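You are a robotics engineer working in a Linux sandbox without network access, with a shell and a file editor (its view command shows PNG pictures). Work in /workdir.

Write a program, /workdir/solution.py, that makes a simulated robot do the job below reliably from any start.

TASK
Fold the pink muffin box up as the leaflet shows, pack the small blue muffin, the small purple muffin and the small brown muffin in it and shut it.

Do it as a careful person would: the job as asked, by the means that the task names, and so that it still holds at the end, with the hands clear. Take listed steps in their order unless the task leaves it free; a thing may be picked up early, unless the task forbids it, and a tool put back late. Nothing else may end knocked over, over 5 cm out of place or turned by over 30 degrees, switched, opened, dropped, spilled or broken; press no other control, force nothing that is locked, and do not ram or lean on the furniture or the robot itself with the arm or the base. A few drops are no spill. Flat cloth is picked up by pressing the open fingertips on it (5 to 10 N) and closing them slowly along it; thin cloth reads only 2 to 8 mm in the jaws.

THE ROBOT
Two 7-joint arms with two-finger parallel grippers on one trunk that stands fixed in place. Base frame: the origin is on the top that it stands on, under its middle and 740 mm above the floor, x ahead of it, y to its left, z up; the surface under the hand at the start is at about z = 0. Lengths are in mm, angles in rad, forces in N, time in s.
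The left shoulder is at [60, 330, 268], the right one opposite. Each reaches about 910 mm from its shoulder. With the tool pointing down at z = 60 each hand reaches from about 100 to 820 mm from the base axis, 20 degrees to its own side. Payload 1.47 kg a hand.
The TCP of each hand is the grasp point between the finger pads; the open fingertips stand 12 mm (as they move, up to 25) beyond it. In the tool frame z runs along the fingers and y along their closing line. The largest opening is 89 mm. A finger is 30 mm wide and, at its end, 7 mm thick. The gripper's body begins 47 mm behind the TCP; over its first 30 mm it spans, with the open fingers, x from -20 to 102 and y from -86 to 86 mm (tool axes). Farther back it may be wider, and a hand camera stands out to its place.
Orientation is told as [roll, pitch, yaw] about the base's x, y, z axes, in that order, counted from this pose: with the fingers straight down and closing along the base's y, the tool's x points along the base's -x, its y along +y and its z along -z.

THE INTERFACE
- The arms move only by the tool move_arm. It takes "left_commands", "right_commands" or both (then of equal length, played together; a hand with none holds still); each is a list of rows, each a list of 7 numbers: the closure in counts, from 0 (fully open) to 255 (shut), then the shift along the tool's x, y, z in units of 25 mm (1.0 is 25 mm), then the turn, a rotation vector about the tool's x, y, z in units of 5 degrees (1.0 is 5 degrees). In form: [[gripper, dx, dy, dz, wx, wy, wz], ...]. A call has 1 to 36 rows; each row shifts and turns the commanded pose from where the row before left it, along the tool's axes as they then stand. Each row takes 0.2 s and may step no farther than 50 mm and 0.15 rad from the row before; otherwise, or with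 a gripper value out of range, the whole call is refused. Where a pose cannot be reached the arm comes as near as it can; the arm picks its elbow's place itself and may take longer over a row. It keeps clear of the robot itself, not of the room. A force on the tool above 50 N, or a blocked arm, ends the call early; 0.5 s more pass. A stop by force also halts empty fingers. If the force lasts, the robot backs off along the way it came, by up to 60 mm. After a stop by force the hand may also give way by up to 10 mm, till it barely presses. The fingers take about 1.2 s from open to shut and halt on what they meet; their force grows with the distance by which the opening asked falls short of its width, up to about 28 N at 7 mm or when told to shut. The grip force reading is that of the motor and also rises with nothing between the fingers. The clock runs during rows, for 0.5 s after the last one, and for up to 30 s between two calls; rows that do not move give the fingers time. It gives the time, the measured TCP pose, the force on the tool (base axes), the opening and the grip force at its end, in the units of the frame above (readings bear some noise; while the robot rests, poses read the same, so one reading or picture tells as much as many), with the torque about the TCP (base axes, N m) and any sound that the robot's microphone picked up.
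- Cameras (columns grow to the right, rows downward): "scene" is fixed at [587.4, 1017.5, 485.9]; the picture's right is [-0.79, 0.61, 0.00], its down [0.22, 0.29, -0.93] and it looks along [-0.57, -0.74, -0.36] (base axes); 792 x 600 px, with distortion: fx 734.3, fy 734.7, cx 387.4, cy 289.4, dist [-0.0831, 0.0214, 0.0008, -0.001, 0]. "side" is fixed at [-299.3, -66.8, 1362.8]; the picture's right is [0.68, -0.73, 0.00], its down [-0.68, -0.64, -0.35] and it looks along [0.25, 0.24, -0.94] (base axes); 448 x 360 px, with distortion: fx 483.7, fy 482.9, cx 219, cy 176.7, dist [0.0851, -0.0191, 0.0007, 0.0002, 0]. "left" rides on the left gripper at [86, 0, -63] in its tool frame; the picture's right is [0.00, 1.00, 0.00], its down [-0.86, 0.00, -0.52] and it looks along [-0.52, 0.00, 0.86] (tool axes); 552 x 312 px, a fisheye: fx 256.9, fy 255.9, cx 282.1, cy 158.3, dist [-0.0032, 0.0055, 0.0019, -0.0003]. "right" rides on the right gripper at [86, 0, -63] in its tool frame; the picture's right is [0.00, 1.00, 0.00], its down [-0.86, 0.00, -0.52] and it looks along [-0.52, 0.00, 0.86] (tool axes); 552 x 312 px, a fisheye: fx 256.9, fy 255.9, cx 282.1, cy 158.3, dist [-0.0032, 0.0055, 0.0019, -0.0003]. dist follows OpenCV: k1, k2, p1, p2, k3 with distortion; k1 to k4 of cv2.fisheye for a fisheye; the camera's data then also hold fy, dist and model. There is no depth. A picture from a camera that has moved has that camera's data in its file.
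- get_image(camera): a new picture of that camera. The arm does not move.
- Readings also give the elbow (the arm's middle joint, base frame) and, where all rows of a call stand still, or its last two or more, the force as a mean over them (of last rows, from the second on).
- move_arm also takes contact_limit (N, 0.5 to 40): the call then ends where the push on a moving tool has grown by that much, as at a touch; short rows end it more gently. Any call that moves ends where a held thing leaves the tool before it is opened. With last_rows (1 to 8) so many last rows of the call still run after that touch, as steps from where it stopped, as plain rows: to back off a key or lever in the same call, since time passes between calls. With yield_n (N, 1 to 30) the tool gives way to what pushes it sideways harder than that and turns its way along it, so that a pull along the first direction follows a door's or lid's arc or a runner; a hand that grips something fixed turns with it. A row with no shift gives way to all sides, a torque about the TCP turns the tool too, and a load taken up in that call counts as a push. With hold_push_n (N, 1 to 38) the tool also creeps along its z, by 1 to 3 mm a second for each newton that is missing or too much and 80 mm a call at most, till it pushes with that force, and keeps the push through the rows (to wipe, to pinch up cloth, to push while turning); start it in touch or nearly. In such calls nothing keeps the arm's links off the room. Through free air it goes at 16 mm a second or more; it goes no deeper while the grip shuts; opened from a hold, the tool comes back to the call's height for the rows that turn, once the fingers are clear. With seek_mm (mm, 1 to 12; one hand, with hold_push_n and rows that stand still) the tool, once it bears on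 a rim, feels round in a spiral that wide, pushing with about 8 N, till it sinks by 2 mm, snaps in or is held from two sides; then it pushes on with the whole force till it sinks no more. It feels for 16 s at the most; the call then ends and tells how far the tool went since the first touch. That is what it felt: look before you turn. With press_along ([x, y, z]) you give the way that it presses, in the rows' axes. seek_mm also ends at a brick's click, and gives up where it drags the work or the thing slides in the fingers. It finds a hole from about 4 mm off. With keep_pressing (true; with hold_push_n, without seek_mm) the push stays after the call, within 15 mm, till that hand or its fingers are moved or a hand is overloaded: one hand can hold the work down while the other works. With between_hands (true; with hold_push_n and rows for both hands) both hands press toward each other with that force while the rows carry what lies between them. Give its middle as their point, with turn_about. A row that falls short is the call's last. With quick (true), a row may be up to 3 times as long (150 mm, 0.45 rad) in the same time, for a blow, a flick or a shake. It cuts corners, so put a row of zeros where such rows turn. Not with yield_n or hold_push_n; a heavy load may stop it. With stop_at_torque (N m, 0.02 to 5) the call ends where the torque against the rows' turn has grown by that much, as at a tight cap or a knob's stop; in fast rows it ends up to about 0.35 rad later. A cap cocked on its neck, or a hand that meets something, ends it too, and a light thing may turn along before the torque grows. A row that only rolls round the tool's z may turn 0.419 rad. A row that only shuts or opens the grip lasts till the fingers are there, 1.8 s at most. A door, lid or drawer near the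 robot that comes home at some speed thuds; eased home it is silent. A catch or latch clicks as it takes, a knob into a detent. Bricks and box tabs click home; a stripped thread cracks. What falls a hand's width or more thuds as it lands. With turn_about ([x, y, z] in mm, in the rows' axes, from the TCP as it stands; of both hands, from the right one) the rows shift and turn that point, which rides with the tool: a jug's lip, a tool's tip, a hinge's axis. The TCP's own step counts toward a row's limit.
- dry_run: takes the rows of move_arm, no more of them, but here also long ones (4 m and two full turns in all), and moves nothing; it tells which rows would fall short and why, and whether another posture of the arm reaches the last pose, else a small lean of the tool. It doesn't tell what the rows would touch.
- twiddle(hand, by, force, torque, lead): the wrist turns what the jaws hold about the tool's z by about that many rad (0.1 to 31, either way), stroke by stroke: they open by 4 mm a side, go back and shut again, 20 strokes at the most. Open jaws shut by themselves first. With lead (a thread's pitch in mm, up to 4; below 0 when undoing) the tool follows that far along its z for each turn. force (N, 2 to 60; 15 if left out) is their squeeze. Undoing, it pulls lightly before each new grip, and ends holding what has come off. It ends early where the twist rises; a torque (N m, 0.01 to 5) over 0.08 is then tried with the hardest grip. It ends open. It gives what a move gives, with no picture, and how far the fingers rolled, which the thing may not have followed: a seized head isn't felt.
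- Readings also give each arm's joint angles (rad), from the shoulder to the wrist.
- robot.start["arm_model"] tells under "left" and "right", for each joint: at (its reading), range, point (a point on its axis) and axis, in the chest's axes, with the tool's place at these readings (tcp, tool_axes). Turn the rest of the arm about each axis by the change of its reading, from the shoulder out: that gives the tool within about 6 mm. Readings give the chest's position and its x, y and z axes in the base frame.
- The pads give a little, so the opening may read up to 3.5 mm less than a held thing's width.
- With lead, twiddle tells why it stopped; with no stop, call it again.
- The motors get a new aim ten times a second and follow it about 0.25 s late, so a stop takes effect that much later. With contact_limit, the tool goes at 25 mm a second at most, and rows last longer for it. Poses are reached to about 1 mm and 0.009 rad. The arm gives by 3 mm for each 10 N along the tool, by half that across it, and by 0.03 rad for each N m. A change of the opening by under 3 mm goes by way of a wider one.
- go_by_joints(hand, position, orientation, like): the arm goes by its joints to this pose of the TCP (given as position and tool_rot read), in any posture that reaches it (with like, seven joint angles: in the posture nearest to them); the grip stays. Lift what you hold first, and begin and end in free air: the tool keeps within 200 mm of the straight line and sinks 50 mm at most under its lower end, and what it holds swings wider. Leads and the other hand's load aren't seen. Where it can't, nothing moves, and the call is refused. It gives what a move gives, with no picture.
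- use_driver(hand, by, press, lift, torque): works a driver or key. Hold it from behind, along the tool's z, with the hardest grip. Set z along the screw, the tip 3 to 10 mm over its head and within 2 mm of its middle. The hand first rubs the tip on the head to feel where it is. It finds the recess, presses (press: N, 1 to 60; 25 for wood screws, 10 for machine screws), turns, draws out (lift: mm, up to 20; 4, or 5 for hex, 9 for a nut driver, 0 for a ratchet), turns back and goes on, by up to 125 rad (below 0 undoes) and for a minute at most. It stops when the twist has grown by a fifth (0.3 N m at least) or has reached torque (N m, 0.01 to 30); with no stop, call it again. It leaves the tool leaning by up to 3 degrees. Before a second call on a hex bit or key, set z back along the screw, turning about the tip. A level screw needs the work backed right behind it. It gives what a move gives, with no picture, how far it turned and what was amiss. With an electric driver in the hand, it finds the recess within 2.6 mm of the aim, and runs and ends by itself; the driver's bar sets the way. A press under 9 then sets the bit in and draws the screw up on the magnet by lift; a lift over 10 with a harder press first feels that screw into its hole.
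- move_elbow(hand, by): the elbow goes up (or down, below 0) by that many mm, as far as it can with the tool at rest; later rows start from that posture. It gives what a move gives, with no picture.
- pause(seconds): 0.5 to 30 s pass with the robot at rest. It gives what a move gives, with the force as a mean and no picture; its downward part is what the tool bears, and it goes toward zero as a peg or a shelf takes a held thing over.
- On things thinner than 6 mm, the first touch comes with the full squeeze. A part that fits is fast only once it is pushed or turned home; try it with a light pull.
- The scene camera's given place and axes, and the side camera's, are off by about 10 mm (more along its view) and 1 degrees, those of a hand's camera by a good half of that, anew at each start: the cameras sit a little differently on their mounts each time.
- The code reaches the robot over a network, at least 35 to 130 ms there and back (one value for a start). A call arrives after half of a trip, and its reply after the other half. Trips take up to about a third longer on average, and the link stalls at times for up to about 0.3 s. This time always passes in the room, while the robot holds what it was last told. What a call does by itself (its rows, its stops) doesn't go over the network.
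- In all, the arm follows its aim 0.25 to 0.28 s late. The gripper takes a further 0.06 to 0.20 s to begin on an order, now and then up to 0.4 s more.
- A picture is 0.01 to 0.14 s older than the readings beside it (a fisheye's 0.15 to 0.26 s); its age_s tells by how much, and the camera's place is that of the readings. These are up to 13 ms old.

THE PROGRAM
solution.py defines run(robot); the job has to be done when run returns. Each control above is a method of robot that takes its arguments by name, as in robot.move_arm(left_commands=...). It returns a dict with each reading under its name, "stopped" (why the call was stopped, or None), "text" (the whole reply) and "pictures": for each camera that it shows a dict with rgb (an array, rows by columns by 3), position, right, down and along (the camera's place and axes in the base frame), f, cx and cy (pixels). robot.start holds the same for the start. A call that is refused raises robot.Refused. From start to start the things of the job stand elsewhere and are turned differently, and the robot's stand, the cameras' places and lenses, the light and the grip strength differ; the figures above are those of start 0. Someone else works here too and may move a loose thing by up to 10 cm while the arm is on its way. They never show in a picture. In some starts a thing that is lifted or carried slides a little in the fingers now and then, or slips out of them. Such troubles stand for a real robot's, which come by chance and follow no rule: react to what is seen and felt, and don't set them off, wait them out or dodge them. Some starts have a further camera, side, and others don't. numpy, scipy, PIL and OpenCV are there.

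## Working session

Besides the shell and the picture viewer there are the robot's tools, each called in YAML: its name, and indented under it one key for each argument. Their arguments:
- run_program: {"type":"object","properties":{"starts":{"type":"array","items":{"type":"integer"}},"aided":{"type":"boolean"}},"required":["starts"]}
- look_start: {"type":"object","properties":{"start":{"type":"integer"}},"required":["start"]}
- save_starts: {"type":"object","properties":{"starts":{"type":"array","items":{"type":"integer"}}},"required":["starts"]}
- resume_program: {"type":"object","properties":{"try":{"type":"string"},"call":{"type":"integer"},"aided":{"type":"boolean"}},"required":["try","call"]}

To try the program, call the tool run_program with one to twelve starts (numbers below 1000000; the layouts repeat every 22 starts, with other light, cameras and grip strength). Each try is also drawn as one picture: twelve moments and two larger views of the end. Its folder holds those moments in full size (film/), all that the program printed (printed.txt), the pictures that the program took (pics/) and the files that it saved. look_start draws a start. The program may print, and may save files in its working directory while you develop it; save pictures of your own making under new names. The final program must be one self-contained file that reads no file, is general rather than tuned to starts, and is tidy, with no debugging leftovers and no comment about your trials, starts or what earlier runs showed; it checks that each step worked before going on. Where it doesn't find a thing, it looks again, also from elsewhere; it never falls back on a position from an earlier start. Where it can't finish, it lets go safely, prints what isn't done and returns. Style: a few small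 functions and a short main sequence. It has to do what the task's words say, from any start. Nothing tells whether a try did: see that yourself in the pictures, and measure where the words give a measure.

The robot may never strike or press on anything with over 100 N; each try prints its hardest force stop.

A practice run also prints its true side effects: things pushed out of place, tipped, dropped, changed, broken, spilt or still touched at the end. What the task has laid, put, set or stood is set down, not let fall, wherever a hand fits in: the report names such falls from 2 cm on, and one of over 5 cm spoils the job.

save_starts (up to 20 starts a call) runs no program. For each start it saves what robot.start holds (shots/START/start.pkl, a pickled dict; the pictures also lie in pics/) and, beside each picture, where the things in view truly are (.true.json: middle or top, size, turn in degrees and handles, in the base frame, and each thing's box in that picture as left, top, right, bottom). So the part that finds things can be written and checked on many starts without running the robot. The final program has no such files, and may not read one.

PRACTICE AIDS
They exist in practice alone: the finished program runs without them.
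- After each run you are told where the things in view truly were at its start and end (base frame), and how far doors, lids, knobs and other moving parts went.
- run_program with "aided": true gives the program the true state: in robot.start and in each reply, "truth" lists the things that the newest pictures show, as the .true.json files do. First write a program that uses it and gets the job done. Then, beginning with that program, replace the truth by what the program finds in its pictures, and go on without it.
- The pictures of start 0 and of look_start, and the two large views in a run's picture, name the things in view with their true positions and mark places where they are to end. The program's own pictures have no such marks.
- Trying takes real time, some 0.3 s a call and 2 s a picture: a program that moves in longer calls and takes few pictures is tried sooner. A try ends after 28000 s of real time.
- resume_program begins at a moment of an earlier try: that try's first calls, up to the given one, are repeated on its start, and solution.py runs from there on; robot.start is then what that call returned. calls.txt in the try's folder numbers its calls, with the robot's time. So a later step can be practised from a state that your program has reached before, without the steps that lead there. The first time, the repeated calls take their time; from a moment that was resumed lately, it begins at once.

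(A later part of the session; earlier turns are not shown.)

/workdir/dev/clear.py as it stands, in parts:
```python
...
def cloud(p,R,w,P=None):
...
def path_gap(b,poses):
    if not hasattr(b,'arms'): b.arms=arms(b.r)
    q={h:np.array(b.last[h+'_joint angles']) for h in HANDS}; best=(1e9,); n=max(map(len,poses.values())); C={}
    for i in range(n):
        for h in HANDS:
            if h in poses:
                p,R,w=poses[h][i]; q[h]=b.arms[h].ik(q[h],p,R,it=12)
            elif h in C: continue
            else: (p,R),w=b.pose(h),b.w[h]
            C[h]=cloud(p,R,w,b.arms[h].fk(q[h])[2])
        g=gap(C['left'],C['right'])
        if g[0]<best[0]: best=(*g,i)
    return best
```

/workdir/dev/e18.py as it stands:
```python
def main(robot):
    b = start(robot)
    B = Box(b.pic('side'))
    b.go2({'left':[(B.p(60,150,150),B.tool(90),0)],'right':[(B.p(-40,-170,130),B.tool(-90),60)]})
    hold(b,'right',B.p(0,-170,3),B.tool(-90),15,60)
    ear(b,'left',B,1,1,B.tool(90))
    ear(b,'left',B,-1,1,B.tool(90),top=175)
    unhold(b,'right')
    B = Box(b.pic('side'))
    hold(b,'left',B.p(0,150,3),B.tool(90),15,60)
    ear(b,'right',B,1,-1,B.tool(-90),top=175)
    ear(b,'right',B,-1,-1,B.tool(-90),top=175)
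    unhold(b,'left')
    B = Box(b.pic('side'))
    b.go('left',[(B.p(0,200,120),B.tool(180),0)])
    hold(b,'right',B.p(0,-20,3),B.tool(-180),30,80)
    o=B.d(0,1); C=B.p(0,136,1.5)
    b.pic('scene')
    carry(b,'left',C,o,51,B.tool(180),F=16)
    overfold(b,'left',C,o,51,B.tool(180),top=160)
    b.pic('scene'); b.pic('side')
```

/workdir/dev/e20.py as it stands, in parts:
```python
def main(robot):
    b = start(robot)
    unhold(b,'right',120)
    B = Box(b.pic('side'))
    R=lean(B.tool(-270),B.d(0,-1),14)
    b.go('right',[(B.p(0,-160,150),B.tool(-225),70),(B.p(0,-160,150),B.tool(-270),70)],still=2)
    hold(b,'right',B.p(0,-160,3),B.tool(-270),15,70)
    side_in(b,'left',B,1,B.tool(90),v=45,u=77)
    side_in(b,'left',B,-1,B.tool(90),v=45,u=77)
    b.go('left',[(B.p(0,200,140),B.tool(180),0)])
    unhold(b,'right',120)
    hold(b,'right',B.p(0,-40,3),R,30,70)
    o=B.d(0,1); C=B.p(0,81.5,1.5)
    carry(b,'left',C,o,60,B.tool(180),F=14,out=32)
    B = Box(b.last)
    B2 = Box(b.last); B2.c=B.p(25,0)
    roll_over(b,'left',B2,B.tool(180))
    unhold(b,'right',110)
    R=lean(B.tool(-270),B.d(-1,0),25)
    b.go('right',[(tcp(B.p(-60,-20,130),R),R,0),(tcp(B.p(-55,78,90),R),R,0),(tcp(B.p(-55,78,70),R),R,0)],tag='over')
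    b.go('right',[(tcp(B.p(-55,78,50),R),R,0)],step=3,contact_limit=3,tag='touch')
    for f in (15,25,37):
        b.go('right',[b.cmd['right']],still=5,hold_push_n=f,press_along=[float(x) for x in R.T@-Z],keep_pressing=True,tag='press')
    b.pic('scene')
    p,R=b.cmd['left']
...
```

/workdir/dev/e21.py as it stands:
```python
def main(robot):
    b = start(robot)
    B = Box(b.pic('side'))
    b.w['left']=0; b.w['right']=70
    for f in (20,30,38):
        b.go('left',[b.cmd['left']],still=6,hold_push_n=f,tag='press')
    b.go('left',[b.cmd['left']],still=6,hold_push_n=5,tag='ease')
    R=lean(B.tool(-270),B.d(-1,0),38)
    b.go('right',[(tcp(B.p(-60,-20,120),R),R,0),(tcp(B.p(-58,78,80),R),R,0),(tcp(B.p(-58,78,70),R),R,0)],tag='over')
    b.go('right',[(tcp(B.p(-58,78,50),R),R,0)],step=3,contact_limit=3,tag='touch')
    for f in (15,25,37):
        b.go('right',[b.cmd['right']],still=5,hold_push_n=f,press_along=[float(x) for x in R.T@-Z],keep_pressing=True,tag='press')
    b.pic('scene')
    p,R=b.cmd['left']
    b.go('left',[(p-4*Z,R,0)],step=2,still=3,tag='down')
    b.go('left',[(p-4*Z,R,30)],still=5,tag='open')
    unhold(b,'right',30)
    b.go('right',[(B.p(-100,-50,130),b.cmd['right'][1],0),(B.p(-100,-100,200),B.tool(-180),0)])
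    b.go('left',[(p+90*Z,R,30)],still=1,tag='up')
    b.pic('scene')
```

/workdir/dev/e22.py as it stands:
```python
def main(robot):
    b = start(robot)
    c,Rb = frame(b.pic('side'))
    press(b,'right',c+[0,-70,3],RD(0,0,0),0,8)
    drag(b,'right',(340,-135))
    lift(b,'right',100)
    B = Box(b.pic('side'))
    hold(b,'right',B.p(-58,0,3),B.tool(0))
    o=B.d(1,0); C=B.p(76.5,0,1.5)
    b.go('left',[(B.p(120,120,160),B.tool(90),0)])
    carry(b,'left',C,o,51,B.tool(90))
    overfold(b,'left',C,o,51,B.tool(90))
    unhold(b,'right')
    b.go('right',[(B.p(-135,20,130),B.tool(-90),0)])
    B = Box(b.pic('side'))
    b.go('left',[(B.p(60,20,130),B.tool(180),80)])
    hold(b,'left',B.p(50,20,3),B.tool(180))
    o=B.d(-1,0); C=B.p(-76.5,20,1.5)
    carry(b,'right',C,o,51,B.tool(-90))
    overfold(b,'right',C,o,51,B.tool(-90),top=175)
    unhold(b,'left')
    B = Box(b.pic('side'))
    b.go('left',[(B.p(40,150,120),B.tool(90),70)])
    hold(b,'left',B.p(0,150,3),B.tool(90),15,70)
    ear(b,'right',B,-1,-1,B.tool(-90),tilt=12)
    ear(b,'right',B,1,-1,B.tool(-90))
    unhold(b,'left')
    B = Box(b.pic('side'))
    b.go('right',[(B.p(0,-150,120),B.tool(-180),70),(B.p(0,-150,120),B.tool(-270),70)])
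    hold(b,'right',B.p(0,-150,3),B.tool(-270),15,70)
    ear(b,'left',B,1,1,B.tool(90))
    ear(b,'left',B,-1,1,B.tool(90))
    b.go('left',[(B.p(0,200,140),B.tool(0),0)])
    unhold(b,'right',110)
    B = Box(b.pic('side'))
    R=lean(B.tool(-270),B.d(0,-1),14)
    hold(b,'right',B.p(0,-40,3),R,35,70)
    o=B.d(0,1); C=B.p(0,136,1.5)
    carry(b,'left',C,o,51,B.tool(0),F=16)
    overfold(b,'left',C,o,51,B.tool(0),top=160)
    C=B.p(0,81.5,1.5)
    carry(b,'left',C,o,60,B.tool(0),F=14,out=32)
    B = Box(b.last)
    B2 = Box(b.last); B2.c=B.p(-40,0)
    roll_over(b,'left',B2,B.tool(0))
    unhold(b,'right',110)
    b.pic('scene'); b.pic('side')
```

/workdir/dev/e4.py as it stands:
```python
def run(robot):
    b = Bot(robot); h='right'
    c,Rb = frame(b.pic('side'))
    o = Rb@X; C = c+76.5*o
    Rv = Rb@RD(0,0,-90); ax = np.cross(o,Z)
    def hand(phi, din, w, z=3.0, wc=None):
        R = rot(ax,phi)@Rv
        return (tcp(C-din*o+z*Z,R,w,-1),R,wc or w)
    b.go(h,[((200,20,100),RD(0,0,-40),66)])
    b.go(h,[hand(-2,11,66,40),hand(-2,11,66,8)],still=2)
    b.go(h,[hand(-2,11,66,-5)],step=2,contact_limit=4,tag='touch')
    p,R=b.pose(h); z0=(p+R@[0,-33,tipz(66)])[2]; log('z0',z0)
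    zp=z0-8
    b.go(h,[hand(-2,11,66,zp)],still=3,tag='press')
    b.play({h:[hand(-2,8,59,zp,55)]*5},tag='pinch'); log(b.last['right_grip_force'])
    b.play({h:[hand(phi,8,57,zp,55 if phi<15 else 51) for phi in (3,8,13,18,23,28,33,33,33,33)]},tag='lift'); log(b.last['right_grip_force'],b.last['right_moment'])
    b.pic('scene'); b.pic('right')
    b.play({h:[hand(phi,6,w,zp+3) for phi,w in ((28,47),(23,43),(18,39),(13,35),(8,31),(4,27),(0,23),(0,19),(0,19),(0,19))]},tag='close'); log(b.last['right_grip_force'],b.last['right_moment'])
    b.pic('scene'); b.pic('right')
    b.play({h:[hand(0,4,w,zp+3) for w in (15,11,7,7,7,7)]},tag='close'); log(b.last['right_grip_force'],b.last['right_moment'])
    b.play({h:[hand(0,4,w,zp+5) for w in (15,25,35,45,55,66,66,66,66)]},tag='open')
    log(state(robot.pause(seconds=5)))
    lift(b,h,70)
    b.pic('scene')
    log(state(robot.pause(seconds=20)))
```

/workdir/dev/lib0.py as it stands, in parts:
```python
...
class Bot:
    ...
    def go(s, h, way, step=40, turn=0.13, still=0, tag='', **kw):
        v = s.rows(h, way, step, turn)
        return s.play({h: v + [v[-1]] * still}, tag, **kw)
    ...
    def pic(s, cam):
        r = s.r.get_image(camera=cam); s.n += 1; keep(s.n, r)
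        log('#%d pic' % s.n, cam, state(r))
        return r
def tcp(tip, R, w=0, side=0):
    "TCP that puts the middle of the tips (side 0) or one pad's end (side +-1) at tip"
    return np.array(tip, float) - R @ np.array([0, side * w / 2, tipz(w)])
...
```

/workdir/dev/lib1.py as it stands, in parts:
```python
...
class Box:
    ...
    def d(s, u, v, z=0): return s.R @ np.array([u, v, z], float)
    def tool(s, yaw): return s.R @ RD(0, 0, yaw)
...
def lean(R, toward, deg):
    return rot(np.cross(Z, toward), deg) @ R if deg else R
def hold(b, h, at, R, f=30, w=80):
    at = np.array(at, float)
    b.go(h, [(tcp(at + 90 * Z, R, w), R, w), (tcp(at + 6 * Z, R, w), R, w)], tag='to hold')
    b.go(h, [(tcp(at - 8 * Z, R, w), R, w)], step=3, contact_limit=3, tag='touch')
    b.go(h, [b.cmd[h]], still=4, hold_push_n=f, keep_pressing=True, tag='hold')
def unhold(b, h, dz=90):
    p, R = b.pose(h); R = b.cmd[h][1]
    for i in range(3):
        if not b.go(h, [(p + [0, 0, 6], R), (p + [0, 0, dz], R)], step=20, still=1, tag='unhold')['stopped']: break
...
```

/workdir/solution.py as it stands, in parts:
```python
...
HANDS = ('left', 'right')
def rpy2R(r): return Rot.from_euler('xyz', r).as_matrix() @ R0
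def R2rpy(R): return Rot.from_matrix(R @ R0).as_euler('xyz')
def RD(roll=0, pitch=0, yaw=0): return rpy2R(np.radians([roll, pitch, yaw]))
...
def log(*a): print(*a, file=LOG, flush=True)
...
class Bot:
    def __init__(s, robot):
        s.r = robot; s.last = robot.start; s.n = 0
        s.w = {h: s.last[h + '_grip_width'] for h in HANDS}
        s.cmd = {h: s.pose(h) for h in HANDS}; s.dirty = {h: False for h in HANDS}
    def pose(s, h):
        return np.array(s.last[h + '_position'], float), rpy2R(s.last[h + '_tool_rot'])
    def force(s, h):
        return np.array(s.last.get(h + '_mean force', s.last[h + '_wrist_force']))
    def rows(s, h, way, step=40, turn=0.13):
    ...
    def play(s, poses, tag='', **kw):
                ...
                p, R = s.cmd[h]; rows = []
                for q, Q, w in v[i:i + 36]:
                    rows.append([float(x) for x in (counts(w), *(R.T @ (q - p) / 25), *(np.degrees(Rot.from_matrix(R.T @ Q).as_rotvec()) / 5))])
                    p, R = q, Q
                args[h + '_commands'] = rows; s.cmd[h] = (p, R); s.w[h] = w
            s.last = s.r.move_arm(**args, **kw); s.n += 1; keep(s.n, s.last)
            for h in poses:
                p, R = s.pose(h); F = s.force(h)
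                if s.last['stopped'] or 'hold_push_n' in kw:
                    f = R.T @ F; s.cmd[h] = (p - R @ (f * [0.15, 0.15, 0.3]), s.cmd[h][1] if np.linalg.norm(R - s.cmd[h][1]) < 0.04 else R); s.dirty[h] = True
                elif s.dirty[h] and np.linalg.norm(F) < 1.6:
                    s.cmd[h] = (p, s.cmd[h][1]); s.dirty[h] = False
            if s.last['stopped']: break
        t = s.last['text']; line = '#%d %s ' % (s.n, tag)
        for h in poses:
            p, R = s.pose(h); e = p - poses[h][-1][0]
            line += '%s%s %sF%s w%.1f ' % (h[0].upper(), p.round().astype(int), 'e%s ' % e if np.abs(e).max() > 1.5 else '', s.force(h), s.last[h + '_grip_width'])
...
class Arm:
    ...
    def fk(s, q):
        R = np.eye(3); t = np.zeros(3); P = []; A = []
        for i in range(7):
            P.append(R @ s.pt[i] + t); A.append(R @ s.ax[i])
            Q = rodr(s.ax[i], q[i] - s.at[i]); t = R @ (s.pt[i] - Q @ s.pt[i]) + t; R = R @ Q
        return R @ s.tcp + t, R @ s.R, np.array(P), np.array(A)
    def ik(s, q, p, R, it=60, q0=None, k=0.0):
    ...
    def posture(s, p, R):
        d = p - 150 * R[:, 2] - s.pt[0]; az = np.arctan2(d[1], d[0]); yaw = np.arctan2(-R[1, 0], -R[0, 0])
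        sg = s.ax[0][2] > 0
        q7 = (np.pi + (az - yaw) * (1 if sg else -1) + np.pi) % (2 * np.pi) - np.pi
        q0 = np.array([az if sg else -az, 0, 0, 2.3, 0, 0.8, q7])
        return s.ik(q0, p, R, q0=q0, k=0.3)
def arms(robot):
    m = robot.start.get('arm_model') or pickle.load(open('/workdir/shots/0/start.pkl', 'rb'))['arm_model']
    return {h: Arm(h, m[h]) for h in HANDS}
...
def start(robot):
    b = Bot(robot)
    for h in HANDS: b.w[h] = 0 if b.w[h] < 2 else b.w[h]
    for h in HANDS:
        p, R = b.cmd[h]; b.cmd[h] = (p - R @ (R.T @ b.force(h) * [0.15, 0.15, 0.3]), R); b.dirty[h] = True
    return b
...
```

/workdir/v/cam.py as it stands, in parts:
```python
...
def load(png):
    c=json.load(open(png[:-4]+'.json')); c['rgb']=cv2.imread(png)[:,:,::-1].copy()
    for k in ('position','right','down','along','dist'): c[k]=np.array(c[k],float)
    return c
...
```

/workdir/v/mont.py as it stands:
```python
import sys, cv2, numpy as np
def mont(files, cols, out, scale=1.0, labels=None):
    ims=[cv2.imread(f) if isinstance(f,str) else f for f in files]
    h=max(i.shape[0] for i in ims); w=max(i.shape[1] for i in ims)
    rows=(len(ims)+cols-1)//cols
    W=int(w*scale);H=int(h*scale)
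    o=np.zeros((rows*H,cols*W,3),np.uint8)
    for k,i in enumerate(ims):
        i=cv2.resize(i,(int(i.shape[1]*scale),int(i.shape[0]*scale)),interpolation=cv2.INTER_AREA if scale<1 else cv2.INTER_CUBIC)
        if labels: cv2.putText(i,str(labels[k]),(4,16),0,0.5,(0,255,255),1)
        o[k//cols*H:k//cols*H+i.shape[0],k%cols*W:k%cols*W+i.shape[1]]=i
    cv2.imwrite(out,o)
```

resume_program:
  try: "017_start0"
  call: 12
  aided: true

```text
start 0: the program crashed; ended at 46 s after 12 calls; force stops 0; side effects: muffin box is still touched; picture: runs/030_start0/film.png
truly, at the start (base frame, mm): pink muffin box middle [194.0, 155.0, 2.0], turned 176.0 degrees; small blue muffin middle [206.0, 473.0, 21.0], turned -111.0 degrees; pink muffin box inside top [194.0, 153.0, 3.0], turned 176.0 degrees; small purple muffin middle [121.0, 497.0, 21.0], turned -41.0 degrees; small brown muffin middle [42.0, 537.0, 21.0], turned 29.0 degrees; box leaflet middle [417.0, 121.0, 133.0], turned -92.0 degrees; pink muffin box left back ear middle [289.0, 41.0, 2.0], turned to 0.0 degrees (shut 90.0, open 0.0); pink muffin box left side middle [296.0, 148.0, 2.0], turned to -0.0 degrees (shut 90.0, open 0.0); pink muffin box left lid wing middle [271.0, -64.0, 2.0], turned to 0.0 degrees (shut 90.0, open 0.0); pink muffin box back wall middle [187.0, 48.0, 2.0], turned to -0.0 degrees (shut 90.0, open 0.0); pink muffin box left front ear middle [303.0, 255.0, 2.0], turned to -0.0 degrees (shut 90.0, open 0.0); pink muffin box lid middle [180.0, -54.0, 2.0], turned to 0.0 degrees (shut 90.0, open 0.0); folded blue t-shirt middle [292.0, 871.0, 31.0], turned -89.0 degrees; long platter middle [123.0, 501.0, 6.0], turned 69.0 degrees; folded navy t-shirt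 middle [295.0, 875.0, 10.0], turned -91.0 degrees; pink muffin box front wall middle [202.0, 262.0, 2.0], turned to -0.0 degrees (shut 90.0, open 0.0)
truly, at the end (base frame, mm): pink muffin box middle [341.0, -136.0, 2.0], turned 176.0 degrees; small blue muffin middle [206.0, 473.0, 21.0], turned -111.0 degrees; pink muffin box inside top [340.0, -137.0, 3.0], turned 176.0 degrees; small purple muffin middle [121.0, 497.0, 21.0], turned -41.0 degrees; small brown muffin middle [42.0, 537.0, 21.0], turned 29.0 degrees; pink muffin box right side middle [239.0, -128.0, 2.0], turned to 0.3 degrees (shut 90.0, open 0.0); pink muffin box right back ear middle [231.0, -235.0, 2.0], turned to 0.3 degrees (shut 90.0, open 0.0); pink muffin box right front ear middle [246.0, -21.0, 2.0], turned to -0.0 degrees (shut 90.0, open 0.0); pink muffin box back wall middle [333.0, -243.0, 2.0], turned to 0.1 degrees (shut 90.0, open 0.0); pink muffin box front wall middle [348.0, -29.0, 2.0], turned to 0.0 degrees (shut 90.0, open 0.0); pink muffin box wall top middle [350.0, 0.0, 2.0], turned to 0.0 degrees (shut 90.0, open 0.0); pink muffin box left side middle [442.0, -143.0, 2.0], turned to 0.2 degrees (shut 90.0, open 0.0); pink muffin box inner wall middle [352.0, 29.0, 2.0], turned to 0.0 degrees (shut 90.0, open 0.0); pink muffin box left back ear middle [435.0, -249.0, 2.0], turned to 0.2 degrees (shut 90.0, open 0.0); pink muffin box left front ear middle [450.0, -36.0, 2.0], turned to -0.0 degrees (shut 90.0, open 0.0); pink muffin box right lid wing middle [234.0, -341.0, 2.0], turned to 0.3 degrees (shut 90.0, open 0.0)
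truly, parts that move: pink muffin box left back ear turns from 90 (shut) to 0 (open) degrees: 0 at the start, 0 to 0.2 on the way, 0.2 at the end; pink muffin box left side turns from 90 (shut) to 0 (open) degrees: -0 at the start, -0 to 0.2 on the way, 0.2 at the end; pink muffin box left lid wing turns from 90 (shut) to 0 (open) degrees: 0 at the start, 0 to 0.3 on the way, 0.3 at the end; pink muffin box back wall turns from 90 (shut) to 0 (open) degrees: -0 at the start, -0 to 0.1 on the way, 0.1 at the end; pink muffin box left front ear turns from 90 (shut) to 0 (open) degrees: -0 at the start, -0 to -0 on the way, -0 at the end; pink muffin box lid turns from 90 (shut) to 0 (open) degrees: 0 at the start, 0 to 0.1 on the way, 0 at the end; pink muffin box front wall turns from 90 (shut) to 0 (open) degrees: -0 at the start, -0 to -0 on the way, 0 at the end; pink muffin box right back ear turns from 90 (shut) to 0 (open) degrees: 0.3 at the start, 0.3 to 0.3 on the way, 0.3 at the end
Traceback (most recent call last):
  File "solution.py", line 116, in run
    try: main(robot)
         ~~~~^^^^^^^
  File "solution.py", line 316, in main
    b.go('left',[(B.p(120,120,160),B.tool(90),0)])
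    ~~~~^^^^^^^^^^^^^^^^^^^^^^^^^^^^^^^^^^^^^^^^^^
  File "solution.py", line 78, in go
    return s.play({h: v + [v[-1]] * still}, tag, **kw)
           ~~~~~~^^^^^^^^^^^^^^^^^^^^^^^^^^^^^^^^^^^^^
  File "solution.py", line 48, in play
    g = path_gap(s, poses)
  File "solution.py", line 197, in path_gap
    C[h]=cloud(p,R,w,b.arms[h].fk(q[h])[2])
         ~~~~~^^^^^^^^^^^^^^^^^^^^^^^^^^^^^
  File "solution.py", line 178, in cloud
    F+=[_box(-15,15,w/2,w/2+7,tipz(w)-12,tipz(w))*[1,s,1],_box(-15,15,w/2,w/2+15,tipz(w)-50,tipz(w)-12)*[1,s,1],_box(-10,10,40,52+34*(w/89)**0.6,-95,-55)*[1,s,1]]
                                                                                                                ~~~~^^^^^^^^^^^^^^^^^^^^^^^^^^^^^^^^^^^^^
  File "solution.py", line 169, in _box
    g=[np.linspace(a,b,max(2,int(np.ceil((b-a)/s))+1)) for a,b in ((x0,x1),(y0,y1),(z0,z1))]
                                 ~~~~~~~^^^^^^^^^
TypeError: ufunc 'ceil' not supported for the input types, and the inputs could not be safely coerced to any supported types according to the casting rule ''safe''
```

```bash
cd /workdir; dev/lg | cut -c1-220 | grep -v 'to hold\|touch\|unhold\|to edge\|behind\|away\|down\|fold 1[04]0'
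```

```text
runs/030_start0
#1 pic side B(324,18,2 y-5 t0) 
#2 R[324 -50 32] e[-0.1 1.7 -0.3] F[0.2 0.4 0.5] w0.3 | B(324,18,2 y-5 t0)
#4 press R[324 -52 27] F[-2.1 -2.5 8.2] w0.3 | B(324,18,2 y-5 t0)
#5 drag R[ 345 -242 27] e[0.5 0.6 2.6] F[-1.2 4.3 8.5] w0.3 | B(347,-110,2 y-4 t0)
#6 drag R[ 336 -274 27] e[-0. 0.2 2.5] F[2.2 2.7 8.1] w0.3 | B(343,-133,2 y-4 t0)
#7 drag R[ 333 -277 27] e[1. 0.3 2.4] F[3.6 1. 7.4] w0.3 | B(341,-135,2 y-4 t0)
#8 lift R[ 332 -276 128] F[ 0.1 0.4 -0.1] w0.3 | B(340,-136,2 y-4 t0)
#9 pic side B(340,-136,2 y-4 t0) 
#12 hold R[ 283 -132 16] e[ 0. 1.6 -2.1] F[-6. -2.8 24.5] w84.5 | B(341,-136,2 y-4 t0)
```

```bash
cd /workdir; sed -i 's/    F=\[\]$/    F=[]; w=max(w,0)/' dev/clear.py
cat > dev/fake.py <<'E'
"""kinematic stand-in: python3 dev/fake.py cx cy [rec.pkl to take the start from]"""
import sys, os, pickle, runpy, numpy as np
os.makedirs('/tmp/fake', exist_ok=True); os.chdir('/tmp/fake')
S = runpy.run_path('/workdir/solution.py'); globals().update({k: S[k] for k in ('Rot','rpy2R','R2rpy','Arm','HANDS','cloud','RD','log')})
class Fake:
    Refused = RuntimeError
    def __init__(s):
        st = pickle.load(open('/workdir/shots/0/start.pkl', 'rb')); s.A = {h: Arm(h, st['arm_model'][h]) for h in HANDS}
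        s.box = [float(x) for x in sys.argv[1:3]]
        s.P = {'left': (np.array([300., 330, 330]), RD(0, 0, 90)), 'right': (np.array([330., -150, 130]), RD(0, 0, 0))}
        if len(sys.argv) > 3:
            f = open(sys.argv[3], 'rb')
            try:
                while 1: r = pickle.load(f)[1]; s.P = {h: (np.array(r[h + '_position']), rpy2R(r[h + '_tool_rot'])) for h in HANDS} if 'left_position' in r else s.P
            except EOFError: pass
        s.q = {h: s.A[h].posture(*s.P[h]) for h in HANDS}; s.w = {h: 0 for h in HANDS}; s.t = 0
        s.start = s.reply(); s.start['arm_model'] = st['arm_model']
    def reply(s, F=0):
        r = dict(stopped=None, text='', clock=s.t, pictures={}, truth=[dict(name='pink muffin box', centre=[*s.box, 2], yaw=180, tilt=0)])
        for h in HANDS:
            r.update({h + '_position': s.P[h][0].copy(), h + '_tool_rot': R2rpy(s.P[h][1]), h + '_wrist_force': np.array([0, 0, F]), h + '_grip_width': s.w[h], h + '_joint angles': s.q[h].copy(), h + '_elbow': np.zeros(3), h + '_moment': np.zeros(3), h+'_grip_force': 0})
        return r
    def move_arm(s, left_commands=None, right_commands=None, **kw):
        for h, rows in zip(HANDS, (left_commands, right_commands)):
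            if not rows: continue
            assert len(rows) <= 36; worst = {}
            for r in rows:
                p, R = s.P[h]; d = np.array(r[1:4]) * 25; w = np.radians(np.array(r[4:]) * 5)
                assert np.linalg.norm(d) <= 50 and (np.linalg.norm(w) <= 0.15 or np.linalg.norm(w[:2]) < 1e-6), r
                s.P[h] = (p + R @ d, R @ Rot.from_rotvec(w).as_matrix()); s.w[h] = 88.9 * (1 - r[0] / 255)
                A = s.A[h]; q = s.q[h] = A.ik(s.q[h], *s.P[h], q0=s.q[h] * [1, 1, 0, 1, 1, 1, 1], k=0.05, it=20)
                C = cloud(*s.P[h], s.w[h], A.fk(q)[2]); H = C[:-32]; W = C[:-24]
                m = np.degrees(np.minimum(q - A.rng[:, 0], A.rng[:, 1] - q))
                for k, v in (('joint%d' % (m.argmin() + 1), m.min() - 15), ('column', (np.hypot(*(W[:, :2] - A.pt[0][:2]).T) - W[:, 3]).min() - 85), ('pole', (np.hypot(*W[:, :2].T) - W[:, 3]).min() - 75), ('far', 3 - np.linalg.norm(A.fk(q)[0] - s.P[h][0]))):
                    if v < worst.get(k, 0): worst[k] = round(v)
            if worst: log('  WARN', h, worst)
        s.t += 0.5 + 0.2 * len(left_commands or right_commands)
        return s.reply(3.1 if 'hold_push_n' in kw else 0)
    def go_by_joints(s, hand, position, orientation, like):
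        s.P[hand] = (np.array(position), rpy2R(orientation)); s.q[hand] = np.array(like); return s.reply()
    def get_image(s, camera): return s.reply()
    def pause(s, seconds): return s.reply()
f = Fake(); S['run'](f); print('time', round(f.t))
L = open('log.txt').read().split('\n')
for i, l in enumerate(L):
    if 'WARN' in l or 'GAP' in l or 'ABORT' in l: print(l[:110], '>>', next((x for x in L[i:] if x.startswith('#')), '')[:40])
E
dev/mk e22; time python3 dev/fake.py 340 -135
```

```text
time 235
  WARN right {'joint4': -6} >> #32 to edge R[ 198 -115 34] F[0 0 0] w0.
  WARN right {'joint4': -6} >> #33 down R[ 198 -115 24] F[0 0 0] w0.0 |
  WARN right {'joint4': -6} >> #34 edge R[ 206 -115 24] F[0. 0. 3.1] w0
  WARN right {'joint4': -5} >> #35 carry 20 R[ 208 -115 38] F[0. 0. 3.1
  WARN right {'joint4': -5} >> #36 carry 45 R[ 220 -115 56] F[0. 0. 3.1
  GAP 15 [344.5 -54.1 257.5  58. ] [ 294.5 -105.   243.3    0. ] row 9 >> #37 carry 75 R[ 242 -115 69] F[0. 0. 3.1
  WARN right {'joint4': -3} >> #37 carry 75 R[ 242 -115 69] F[0. 0. 3.1
  GAP 13 [344.5 -54.1 257.5  58. ] [287.2 -80.  224.    0. ] row 0 >> #38 release R[ 193 -115 75] F[0 0 0] w0.
  WARN right {'joint4': -5} >> #38 release R[ 193 -115 75] F[0 0 0] w0.
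  WARN right {'joint4': -10} >> #39 behind R[ 196 -115 43] F[0 0 0] w0.0
  WARN right {'joint4': -9} >> #40 fold 100 R[ 254 -115 59] F[0 0 0] w0
  WARN right {'joint4': -6} >> #41 fold 140 R[ 274 -115 45] F[0 0 0] w0
  WARN right {'joint4': -2} >> #42 fold 165 R[ 282 -115 31] F[0 0 0] w0
  WARN right {'joint4': -6} >> #44 unfold R[ 239 -115 59] F[0 0 0] w0.0
  WARN right {'joint4': -9} >> #45 away R[ 212 -115 129] F[0 0 0] w0.0 
  WARN right {'joint4': -9} >> #52 to ear R[ 223 -226 36] F[0 0 0] w0.0
  WARN right {'joint4': -13} >> #53 ear 90 R[ 266 -230 35] F[0 0 0] w52.
  WARN right {'joint4': -11} >> #54 ear top R[ 268 -180 37] F[0 0 0] w11
  GAP 22 [326.  -70.3 117.7   0. ] [304.  -67.  120.6   0. ] row 9 >> #55 open R[ 290 -177 29] F[0 0 0] w76.0 
  WARN right {'joint4': -6} >> #55 open R[ 290 -177 29] F[0 0 0] w76.0 
  WARN right {'joint4': -1} >> #56 up R[ 290 -177 109] F[0 0 0] w76.0 |
  GAP 22 [354.  -70.3 117.7   0. ] [376.  -67.  120.6   0. ] row 9 >> #60 open R[ 390 -177 29] F[0 0 0] w76.0 
  GAP 22 [354.  -70.3 174.1   0. ] [376. -67. 176.   0.] row 3 >> #62 unhold L[340 15 105] F[0 0 0] w70.0 
  WARN right {'joint4': -1} >> #65 to hold R[ 340 -285 28] F[0 0 0] w70
  WARN right {'joint4': -1} >> #66 touch R[ 340 -285 14] F[0 0 0] w70.0
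  WARN right {'joint4': -1} >> #67 hold R[ 340 -285 14] F[0. 0. 3.1] w7
  WARN right {'joint4': -1} >> #79 unhold R[ 340 -285 125] F[0 0 0] w70
  WARN left {'joint7': -24} >> #92 fold 100 L[340 11 59] F[0 0 0] w0.0 
  WARN left {'joint7': -47} >> #93 fold 140 L[340 -10 45] F[0 0 0] w0.0
  WARN left {'joint7': -49} >> #94 fold 150 L[340 -14 40] F[0 0 0] w0.0
  WARN left {'joint7': -50} >> #95 fold 160 L[340 -17 34] F[0 0 0] w0.0
  WARN left {'joint7': -50} >> #96 unfold L[340 28 59] F[0 0 0] w0.0 | 
  WARN left {'joint7': -9} >> #97 away L[340 53 129] F[0 0 0] w0.0 | B
  WARN left {'joint7': -45} >> #105 to wall L[300 -11 56] F[0 0 0] w70.
  WARN left {'joint7': -68} >> #106 wall up L[300 -64 81] F[0 0 0] w70.
  WARN left {'joint7': -70} >> #107 psi -25 L[300 -52 76] F[0 0 0] w46.
  WARN left {'joint7': -65} >> #108 psi 0 L[300 -57 69] F[0 0 0] w43.5 
  WARN left {'joint7': -36} >> #109 psi 20 L[300 -60 64] F[0 0 0] w37.6
real	0m25.214s
user	0m23.202s
sys	0m1.975s
```

```bash
cd /workdir; python3 - <<'E'
s=open('dev/e22.py').read()
s=s.replace("hold(b,'left',B.p(50,20,3),B.tool(180))","hold(b,'left',B.p(50,20,3),lean(B.tool(180),B.d(1,0),8))")
s=s.replace("B.p(0,200,140),B.tool(0)","B.p(0,200,140),B.tool(180)").replace("51,B.tool(0)","51,B.tool(180)").replace("60,B.tool(0)","60,B.tool(180)").replace("B2,B.tool(0)","B2,B.tool(180)").replace("B.p(-40,0)","B.p(42,0)")
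s=s.replace("B.p(0,150,3),B.tool(90),15,70","B.p(0,160,3),B.tool(90),15,70").replace("B.p(40,150,120)","B.p(40,160,120)")
s=s.replace("    b.pic('scene'); b.pic('side')\n","""    p,R=b.cmd['left']
    b.go('left',[(p,R,8)],still=4,tag='ease')
    R=lean(B.tool(-270),B.d(-1,0),28)
    b.go('right',[(tcp(B.p(-60,-20,120),R),R,0),(tcp(B.p(-55,78,85),R),R,0),(tcp(B.p(-55,78,70),R),R,0)],tag='over')
    b.go('right',[(tcp(B.p(-55,78,50),R),R,0)],step=3,contact_limit=3,tag='touch')
    for f in (15,25,37):
        b.go('right',[b.cmd['right']],still=5,hold_push_n=f,press_along=[float(x) for x in R.T@-Z],keep_pressing=True,tag='press')
    b.pic('scene')
    p,R=b.cmd['left']
    b.go('left',[(p,R,0)],still=5,tag='pinch')
    b.go('left',[(p,R,30)],still=5,tag='open')
    unhold(b,'right',30)
    b.go('right',[(B.p(-80,-20,130),b.cmd['right'][1],0),(B.p(-50,-150,200),B.tool(-180),0)])
    b.go('left',[(p+90*Z,R,30)],still=1,tag='up')
    b.pic('scene')
""")
open('dev/e22.py','w').write(s)
E
dev/mk e22; sed -i "s/m.min() - 15/m.min() - (15 if m.argmin() != 3 else 4)/" dev/fake.py; python3 dev/fake.py 340 -135
```

```text
time 256
  WARN right {'joint4': -2} >> #53 ear 90 R[ 266 -230 35] F[0 0 0] w52.
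  WARN right {'joint4': 0} >> #54 ear top R[ 268 -180 37] F[0 0 0] w11
  GAP 23 [326.  -72.7 105.4   0. ] [304.  -67.  108.3   0. ] row 9 >> #55 open R[ 290 -177 29] F[0 0 0] w76.0 
  GAP 23 [354.  -72.7 105.4   0. ] [376.  -67.  108.3   0. ] row 9 >> #60 open R[ 390 -177 29] F[0 0 0] w76.0 
  GAP 23 [354.  -72.7 174.1   0. ] [376. -67. 176.   0.] row 3 >> #62 unhold L[340 25 105] F[0 0 0] w70.0 
  WARN right {'joint4': -2, 'column': -10, 'joint7': -28} >> #117 over R[273 -57 92] F[0 0 0] w0.0 | 
  WARN right {'joint7': -44} >> #118 touch R[273 -57 72] F[0 0 0] w0.0 |
  WARN right {'joint7': -44} >> #119 press R[273 -57 72] F[0. 0. 3.1] w0
  WARN right {'joint7': -44} >> #120 press R[273 -57 72] F[0. 0. 3.1] w0
  WARN right {'joint7': -44} >> #121 press R[273 -57 72] F[0. 0. 3.1] w0
  WARN right {'joint7': -42} >> #125 unhold R[273 -57 102] F[0 0 0] w0.0
  WARN right {'joint7': -29, 'column': -31, 'joint4': -3} >> #126 R[ 290 -285 200] F[0 0 0] w0.0 | B(
```

```bash
cd /workdir; python3 - <<'E'
s=open('dev/e22.py').read()
s=s.replace("""    R=lean(B.tool(-270),B.d(-1,0),28)
    b.go('right',[(tcp(B.p(-60,-20,120),R),R,0),""","""    R=lean(B.tool(-90),B.d(-1,0),28)
    b.go('right',[(B.p(0,-100,150),B.tool(-225),0),(B.p(-20,-110,150),B.tool(-160),0),(B.p(-50,-110,150),B.tool(-90),0),(tcp(B.p(-65,20,110),R),R,0),""")
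s=s.replace("(B.p(-50,-150,200),B.tool(-180),0)","(B.p(-20,-120,200),B.tool(-90),0)")
open('dev/e22.py','w').write(s)
E
dev/mk e22; python3 dev/fake.py 340 -135
```

```text
time 259
  WARN right {'joint4': -2} >> #53 ear 90 R[ 266 -230 35] F[0 0 0] w52.
  WARN right {'joint4': 0} >> #54 ear top R[ 268 -180 37] F[0 0 0] w11
  GAP 23 [326.  -72.7 105.4   0. ] [304.  -67.  108.3   0. ] row 9 >> #55 open R[ 290 -177 29] F[0 0 0] w76.0 
  GAP 23 [354.  -72.7 105.4   0. ] [376.  -67.  108.3   0. ] row 9 >> #60 open R[ 390 -177 29] F[0 0 0] w76.0 
  GAP 23 [354.  -72.7 174.1   0. ] [376. -67. 176.   0.] row 3 >> #62 unhold L[340 25 105] F[0 0 0] w70.0 
  WARN right {'joint4': -1, 'column': -9} >> #126 R[ 320 -255 200] F[0 0 0] w0.0 | B(
```

resume_program:
  try: "017_start0"
  call: 12
  aided: true

```text
start 0: the program ran to its end; ended at 52 s after 14 calls; force stops 0; side effects: muffin box is still touched; picture: runs/031_start0/film.png
truly, at the start (base frame, mm): pink muffin box middle [194.0, 155.0, 2.0], turned 176.0 degrees; small blue muffin middle [206.0, 473.0, 21.0], turned -111.0 degrees; pink muffin box inside top [194.0, 153.0, 3.0], turned 176.0 degrees; small purple muffin middle [121.0, 497.0, 21.0], turned -41.0 degrees; small brown muffin middle [42.0, 537.0, 21.0], turned 29.0 degrees; box leaflet middle [417.0, 121.0, 133.0], turned -92.0 degrees; pink muffin box left back ear middle [289.0, 41.0, 2.0], turned to 0.0 degrees (shut 90.0, open 0.0); pink muffin box left side middle [296.0, 148.0, 2.0], turned to -0.0 degrees (shut 90.0, open 0.0); pink muffin box left lid wing middle [271.0, -64.0, 2.0], turned to 0.0 degrees (shut 90.0, open 0.0); pink muffin box back wall middle [187.0, 48.0, 2.0], turned to -0.0 degrees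 (shut 90.0, open 0.0); pink muffin box left front ear middle [303.0, 255.0, 2.0], turned to -0.0 degrees (shut 90.0, open 0.0); pink muffin box lid middle [180.0, -54.0, 2.0], turned to 0.0 degrees (shut 90.0, open 0.0); folded blue t-shirt middle [292.0, 871.0, 31.0], turned -89.0 degrees; long platter middle [123.0, 501.0, 6.0], turned 69.0 degrees; folded navy t-shirt middle [295.0, 875.0, 10.0], turned -91.0 degrees; pink muffin box front wall middle [202.0, 262.0, 2.0], turned to -0.0 degrees (shut 90.0, open 0.0)
truly, at the end (base frame, mm): pink muffin box middle [342.0, -133.0, 2.0], turned 177.0 degrees; small blue muffin middle [206.0, 473.0, 21.0], turned -111.0 degrees; pink muffin box inside top [342.0, -135.0, 3.0], turned 177.0 degrees; small purple muffin middle [121.0, 497.0, 21.0], turned -41.0 degrees; small brown muffin middle [42.0, 537.0, 21.0], turned 29.0 degrees; pink muffin box right side middle [240.0, -127.0, 2.0], turned to 0.3 degrees (shut 90.0, open 0.0); pink muffin box right back ear middle [234.0, -234.0, 2.0], turned to 0.4 degrees (shut 90.0, open 0.0); pink muffin box right front ear middle [247.0, -20.0, 2.0], turned to -0.0 degrees (shut 90.0, open 0.0); pink muffin box back wall middle [336.0, -240.0, 2.0], turned to 0.1 degrees (shut 90.0, open 0.0); pink muffin box front wall middle [349.0, -26.0, 2.0], turned to 0.0 degrees (shut 90.0, open 0.0); pink muffin box wall top middle [350.0, 3.0, 2.0], turned to 0.0 degrees (shut 90.0, open 0.0); pink muffin box left side middle [444.0, -139.0, 2.0], turned to 0.2 degrees (shut 90.0, open 0.0); pink muffin box inner wall middle [352.0, 31.0, 2.0], turned to 0.0 degrees (shut 90.0, open 0.0); pink muffin box left back ear middle [438.0, -246.0, 2.0], turned to 0.1 degrees (shut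 90.0, open 0.0); pink muffin box left front ear middle [451.0, -32.0, 2.0], turned to -0.0 degrees (shut 90.0, open 0.0); pink muffin box right lid wing middle [238.0, -340.0, 2.0], turned to 0.3 degrees (shut 90.0, open 0.0)
truly, parts that move: pink muffin box left back ear turns from 90 (shut) to 0 (open) degrees: 0 at the start, 0 to 0.1 on the way, 0.1 at the end; pink muffin box left side turns from 90 (shut) to 0 (open) degrees: -0 at the start, -0 to 0.2 on the way, 0.2 at the end; pink muffin box left lid wing turns from 90 (shut) to 0 (open) degrees: 0 at the start, 0 to 0.2 on the way, 0.2 at the end; pink muffin box back wall turns from 90 (shut) to 0 (open) degrees: -0 at the start, -0 to 0.1 on the way, 0.1 at the end; pink muffin box left front ear turns from 90 (shut) to 0 (open) degrees: -0 at the start, -0 to -0 on the way, -0 at the end; pink muffin box lid turns from 90 (shut) to 0 (open) degrees: 0 at the start, 0 to 0 on the way, 0 at the end; pink muffin box front wall turns from 90 (shut) to 0 (open) degrees: -0 at the start, -0 to -0 on the way, 0 at the end; pink muffin box right back ear turns from 90 (shut) to 0 (open) degrees: 0.3 at the start, 0.3 to 0.4 on the way, 0.4 at the end
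```

```bash
cd /workdir; dev/lg | cut -c1-200 | grep -v 'to hold\|touch\|unhold\|to edge\|behind\|away\|down\|fold 1[04]0\|drag\|carry [24]\| up [LR]\|to ear' | tail -n +6 | sed 's/ y-[0-9] t0//; s/ e\[[^]]*\]//'
```

```text
#8 pic side B(342,-133,2) 
#11 hold R[ 283 -130 16] F[-6.8 -3.1 25.6] w85.2 | B(342,-133,2)
#12 L[405 109 223] F[ 1.2 0.4 -0.1] w29.8 | B(342,-133,2) left hand out of reach, approached as far as the arm can: row 16 (row 16: joint 7 at its end (1 is at the shoulder)
#13 pic scene B(342,-133,2) 
#14 pic side B(342,-133,2) 
ABORTED
```

```bash
cd /workdir; tail -4 runs/031_start0/log.txt | cut -c1-400; python3 - <<'E'
import pickle,numpy as np
f=open('runs/031_start0/rec.pkl','rb')
try:
    while 1:
        n,r=pickle.load(f)
        if n in(2,11,12): print(n,r['left_position'],r['left_tool_rot'],np.degrees(r['left_joint angles']).round())
except EOFError: pass
E
head -30 runs/017_start0/solution.py >/dev/null; tail -14 runs/017_start0/solution.py
```

```text
#12 L[405 109 223] e[-62.8 128.1 63.2] F[ 1.2 0.4 -0.1] w29.8 | B(342,-133,2 y-3 t0) left hand out of reach, approached as far as the arm can: row 16 (row 16: joint 7 at its end (1 is at the shoulder); short by 14.0 mm and 0.105 rad)
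#13 pic scene B(342,-133,2 y-3 t0) 
#14 pic side B(342,-133,2 y-3 t0) 
ABORTED
2 [299.9, 329.8, 329.8] [0.0, -0.003, -1.57] [ -2. -47.   1. 138.   1.  89.  89.]
11 [299.9, 329.8, 329.8] [0.0, -0.003, -1.57] [ -2. -47.   1. 138.   1.  89.  89.]
12 [405.3, 108.7, 223.2] [0.002, 0.0, 0.391] [ -92. -109.   44.  121.   85.  139.  175.]
    both([(57,-0.5)],step=5,still=3)
    both([(45,-0.5)],step=3,still=3,tag='squeeze')
    for th in [5,10,20,30,40]:
        t=np.radians(th); r=51*np.cos(t)-6*np.cos(t)**2
        both([(r,51*np.sin(t)*0.9)],step=3,still=3,tag='th %d'%th)
    b.pic('scene')
    if truth(b.last)['B left side']['now']<20: raise Abort
    for u,z in [(25,31),(45,31),(10,38),(25,38),(40,38),(0,39),(10,38),(20,36),(35,36)]:
        both([(u,z)],step=5,still=3,tag='%d %d'%(u,z))
    b.pic('scene')
    for u,z in [(0,39),(-10,38),(10,38),(25,38),(-10,34),(-10,22),(-10,38),(0,39),(10,39),(25,39)]:
        both([(u,z)],step=5,still=3,tag='%d %d'%(u,z))
    log(state(robot.pause(seconds=10)))
    log(state(robot.pause(seconds=30)))
```

```bash
cd /workdir; sed -i "s/^    c,Rb = frame(b.pic('side'))/    joints(b,'left',(300,330,330),RD(0,0,90))\n&/" dev/e22.py; dev/mk e22
```

```text
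(no output)
```

resume_program:
  try: "017_start0"
  call: 12
  aided: true

```text
start 0: the program ran to its end; ended at 107 s after 40 calls; force stops 1, the hardest at 50 N; side effects: muffin box is still touched; picture: runs/032_start0/film.png
truly, at the start (base frame, mm): pink muffin box middle [194.0, 155.0, 2.0], turned 176.0 degrees; small blue muffin middle [206.0, 473.0, 21.0], turned -111.0 degrees; pink muffin box inside top [194.0, 153.0, 3.0], turned 176.0 degrees; small purple muffin middle [121.0, 497.0, 21.0], turned -41.0 degrees; small brown muffin middle [42.0, 537.0, 21.0], turned 29.0 degrees; box leaflet middle [417.0, 121.0, 133.0], turned -92.0 degrees; pink muffin box left back ear middle [289.0, 41.0, 2.0], turned to 0.0 degrees (shut 90.0, open 0.0); pink muffin box left side middle [296.0, 148.0, 2.0], turned to -0.0 degrees (shut 90.0, open 0.0); pink muffin box left lid wing middle [271.0, -64.0, 2.0], turned to 0.0 degrees (shut 90.0, open 0.0); pink muffin box back wall middle [187.0, 48.0, 2.0], turned to -0.0 degrees (shut 90.0, open 0.0); pink muffin box left front ear middle [303.0, 255.0, 2.0], turned to -0.0 degrees (shut 90.0, open 0.0); pink muffin box lid middle [180.0, -54.0, 2.0], turned to 0.0 degrees (shut 90.0, open 0.0); folded blue t-shirt middle [292.0, 871.0, 31.0], turned -89.0 degrees; long platter middle [123.0, 501.0, 6.0], turned 69.0 degrees; folded navy t-shirt middle [295.0, 875.0, 10.0], turned -91.0 degrees; pink muffin box front wall middle [202.0, 262.0, 2.0], turned to -0.0 degrees (shut 90.0, open 0.0)
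truly, at the end (base frame, mm): pink muffin box middle [341.0, -135.0, 2.0], turned 176.0 degrees; small blue muffin middle [206.0, 473.0, 21.0], turned -111.0 degrees; pink muffin box inside top [341.0, -137.0, 3.0], turned 176.0 degrees; small purple muffin middle [121.0, 497.0, 21.0], turned -41.0 degrees; small brown muffin middle [42.0, 537.0, 21.0], turned 29.0 degrees; pink muffin box left side middle [421.0, -140.0, 27.0], turned to 83.5 degrees (shut 90.0, open 0.0); pink muffin box right side middle [240.0, -128.0, 2.0], turned to 0.3 degrees (shut 90.0, open 0.0); pink muffin box right front ear middle [247.0, -21.0, 2.0], turned to -0.0 degrees (shut 90.0, open 0.0); pink muffin box left front ear middle [436.0, -35.0, 26.0], turned to -17.1 degrees (shut 90.0, open 0.0); pink muffin box front wall middle [349.0, -28.0, 2.0], turned to 0.0 degrees (shut 90.0, open 0.0); pink muffin box left back ear middle [422.0, -246.0, 26.0], turned to -17.1 degrees (shut 90.0, open 0.0); pink muffin box wall top middle [351.0, 1.0, 2.0], turned to 0.0 degrees (shut 90.0, open 0.0); pink muffin box back wall middle [334.0, -242.0, 2.0], turned to 0.0 degrees (shut 90.0, open 0.0); pink muffin box right back ear middle [233.0, -235.0, 2.0], turned to 0.3 degrees (shut 90.0, open 0.0); pink muffin box inner wall middle [352.0, 29.0, 2.0], turned to -0.0 degrees (shut 90.0, open 0.0); pink muffin box lid middle [328.0, -344.0, 2.0], turned to -0.0 degrees (shut 90.0, open 0.0)
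truly, parts that move: pink muffin box left back ear turns from 90 (shut) to 0 (open) degrees: 0 at the start, -34.2 to 0.1 on the way, -17.1 at the end; pink muffin box left side turns from 90 (shut) to 0 (open) degrees: -0 at the start, -0 to 148.8 on the way, 83.5 at the end; pink muffin box left lid wing turns from 90 (shut) to 0 (open) degrees: 0 at the start, 0 to 0.3 on the way, 0.3 at the end; pink muffin box back wall turns from 90 (shut) to 0 (open) degrees: -0 at the start, -0 to 0.2 on the way, 0 at the end; pink muffin box left front ear turns from 90 (shut) to 0 (open) degrees: -0 at the start, -34.2 to -0 on the way, -17.1 at the end; pink muffin box lid turns from 90 (shut) to 0 (open) degrees: 0 at the start, -0.1 to 0 on the way, -0 at the end; pink muffin box front wall turns from 90 (shut) to 0 (open) degrees: -0 at the start, -0 to -0 on the way, 0 at the end; pink muffin box right back ear turns from 90 (shut) to 0 (open) degrees: 0.3 at the start, 0.3 to 0.3 on the way, 0.3 at the end
```

```bash
cd /workdir; dev/lg | cut -c1-200 | grep -v 'to hold\|touch\|unhold\|to edge\|behind\|away\|down\|fold 1[04]0\|drag\|carry [24]\| up [LR]\|to ear' | tail -n +7 | sed 's/ y-[0-9] t0//; s/ e\[[^]]*\]//'
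```

```text
#10 pic side B(341,-135,2) 
#13 hold R[ 284 -130 16] F[-7.2 -2.5 25.6] w84.6 | B(341,-135,2)
#14 L[473 -22 163] F[-0.1 -0.9 0.1] w0.2 | B(341,-135,2)
#17 edge L[ 472 -144 24] F[13.6 -2.9 1. ] w0.2 | B(341,-134,2)
#20 carry 75 L[ 432 -141 74] F[ 6.7 4.4 11.3] w0.2 | B(341,-134,1) LS 79
#21 release L[ 474 -145 73] F[ 0.1 -0.1 0.1] w0.2 | B(341,-134,2) LS 38
#25 fold 160 L[ 404 -141 43] F[ 4. 3. 14.7] w0.2 | B(341,-134,1) LBE -18 LFE -18 LS 143
#26 fold 170 L[ 402 -141 40] F[ 3.3 3.8 20.5] w0.2 | B(341,-134,1) LBE -34 LFE -34 LS 149
#27 unfold L[ 444 -143 59] F[ 0.2 -0.2 0.2] w0.2 | B(341,-134,2) LBE -17 LFE -17 LS 84
#31 R[ 209 -105 128] F[ 0. 0.2 -0.6] w0.2 | B(341,-134,2) LBE -17 LFE -17 LS 84
#32 pic side B(341,-134,2) LBE -17 LFE -17 LS 84
#33 L[ 402 -117 129] F[-0.6 0.2 0. ] w79.5 | B(341,-134,2) LBE -17 LFE -17 LS 84
#36 hold L[ 392 -121 17] F[-4.3 5.4 21.5] w85.1 | B(341,-135,2) LBE -17 LFE -17 LS 84
#39 pic scene B(341,-135,2) LBE -17 LFE -17 LS 84
#40 pic side B(341,-135,2) LBE -17 LFE -17 LS 84
ABORTED
```

```bash
cd /workdir; dev/lg 8 | cut -c1-330; python3 - <<'E'
import pickle,numpy as np
f=open('runs/032_start0/rec.pkl','rb')
try:
    while 1:
        n,r=pickle.load(f)
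        if n in(31,36,37,38): print(n,r['right_position'],r['right_tool_rot'],np.degrees(r['right_joint angles']).round(), r['text'][:300] if n==38 else '')
except EOFError: pass
E
python3 - <<'E'
import sys,glob,cv2; sys.path.insert(0,'/workdir/v')
from mont import mont
f=sorted(glob.glob('/workdir/runs/032_start0/pics/*_scene.png'))[-1]; g=sorted(glob.glob('/workdir/runs/032_start0/pics/*_side.png'))[-1]
mont([cv2.imread(f)[0:400,0:400],cv2.imread(g)],2,'/workdir/v/m.png',1.6)
E
```

```text
runs/032_start0
#34 to hold L[ 393 -118 23] F[0.6 0.1 0. ] w79.5 | B(341,-134,2 y-4 t0) LBE -17 LFE -17 LS 84
#35 touch L[ 393 -119 21] e[-1.5 -1. 10.2] F[ 1. -1.1 1.4] w80.0 row 3L: TOUCH | B(341,-135,2 y-4 t0) LBE -17 LFE -17 LS 84
#36 hold L[ 392 -121 17] e[-0.3 -2.8 -3. ] F[-4.3 5.4 21.5] w85.1 | B(341,-135,2 y-4 t0) LBE -17 LFE -17 LS 84
#37 to edge R[ 204 -104 31] e[ 2.5 0.6 -2.7] F[ 0.4 0.1 -0.4] w0.2 | B(341,-135,2 y-4 t0) LBE -17 LFE -17 LS 84
#38 down R[ 204 -104 25] e[2.4 0.2 1.3] F[-0.4 -0.8 1.8] w0.2 row 4R: the force on the tool passed its limit at 50 N (the readings are from after the stop) | B(341,-135,2 y-4 t0) LBE -17 LFE -17 LS 84
#39 pic scene B(341,-135,2 y-4 t0) LBE -17 LFE -17 LS 84
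#40 pic side B(341,-135,2 y-4 t0) LBE -17 LFE -17 LS 84
ABORTED
31 [208.6, -104.9, 128.3] [0.007, -0.002, -1.644] [ 23. -39.  36. 163.  27.  54. -50.] 
36 [208.6, -104.9, 128.3] [0.005, -0.002, -1.641] [ 23. -39.  36. 163.  27.  54. -50.] 
37 [203.7, -103.6, 31.3] [0.005, -0.002, -1.641] [ 19. -16.  47. 169.  28.  25. -47.] 
38 [203.6, -104.0, 24.8] [0.002, -0.002, -1.642] [ 17. -14.  48. 169.  26.  23. -46.] clock: 106.9
left_position: [392.8, -122.3, 19.9]
left_tool_rot: [-0.007, -0.117, 3.082]
left_wrist_force: [-0.8, 1.4, 4.7]
left_moment: [0.03, -0.04, 0.02]
left_grip_width: 79.7
left_grip_force: 0.1
left_joint angles: [0.735, 0.651, 0.201, 1.759, -0.054, 0.826, 0.88]
left_elbow: [214.7, 177.0, 470.
```

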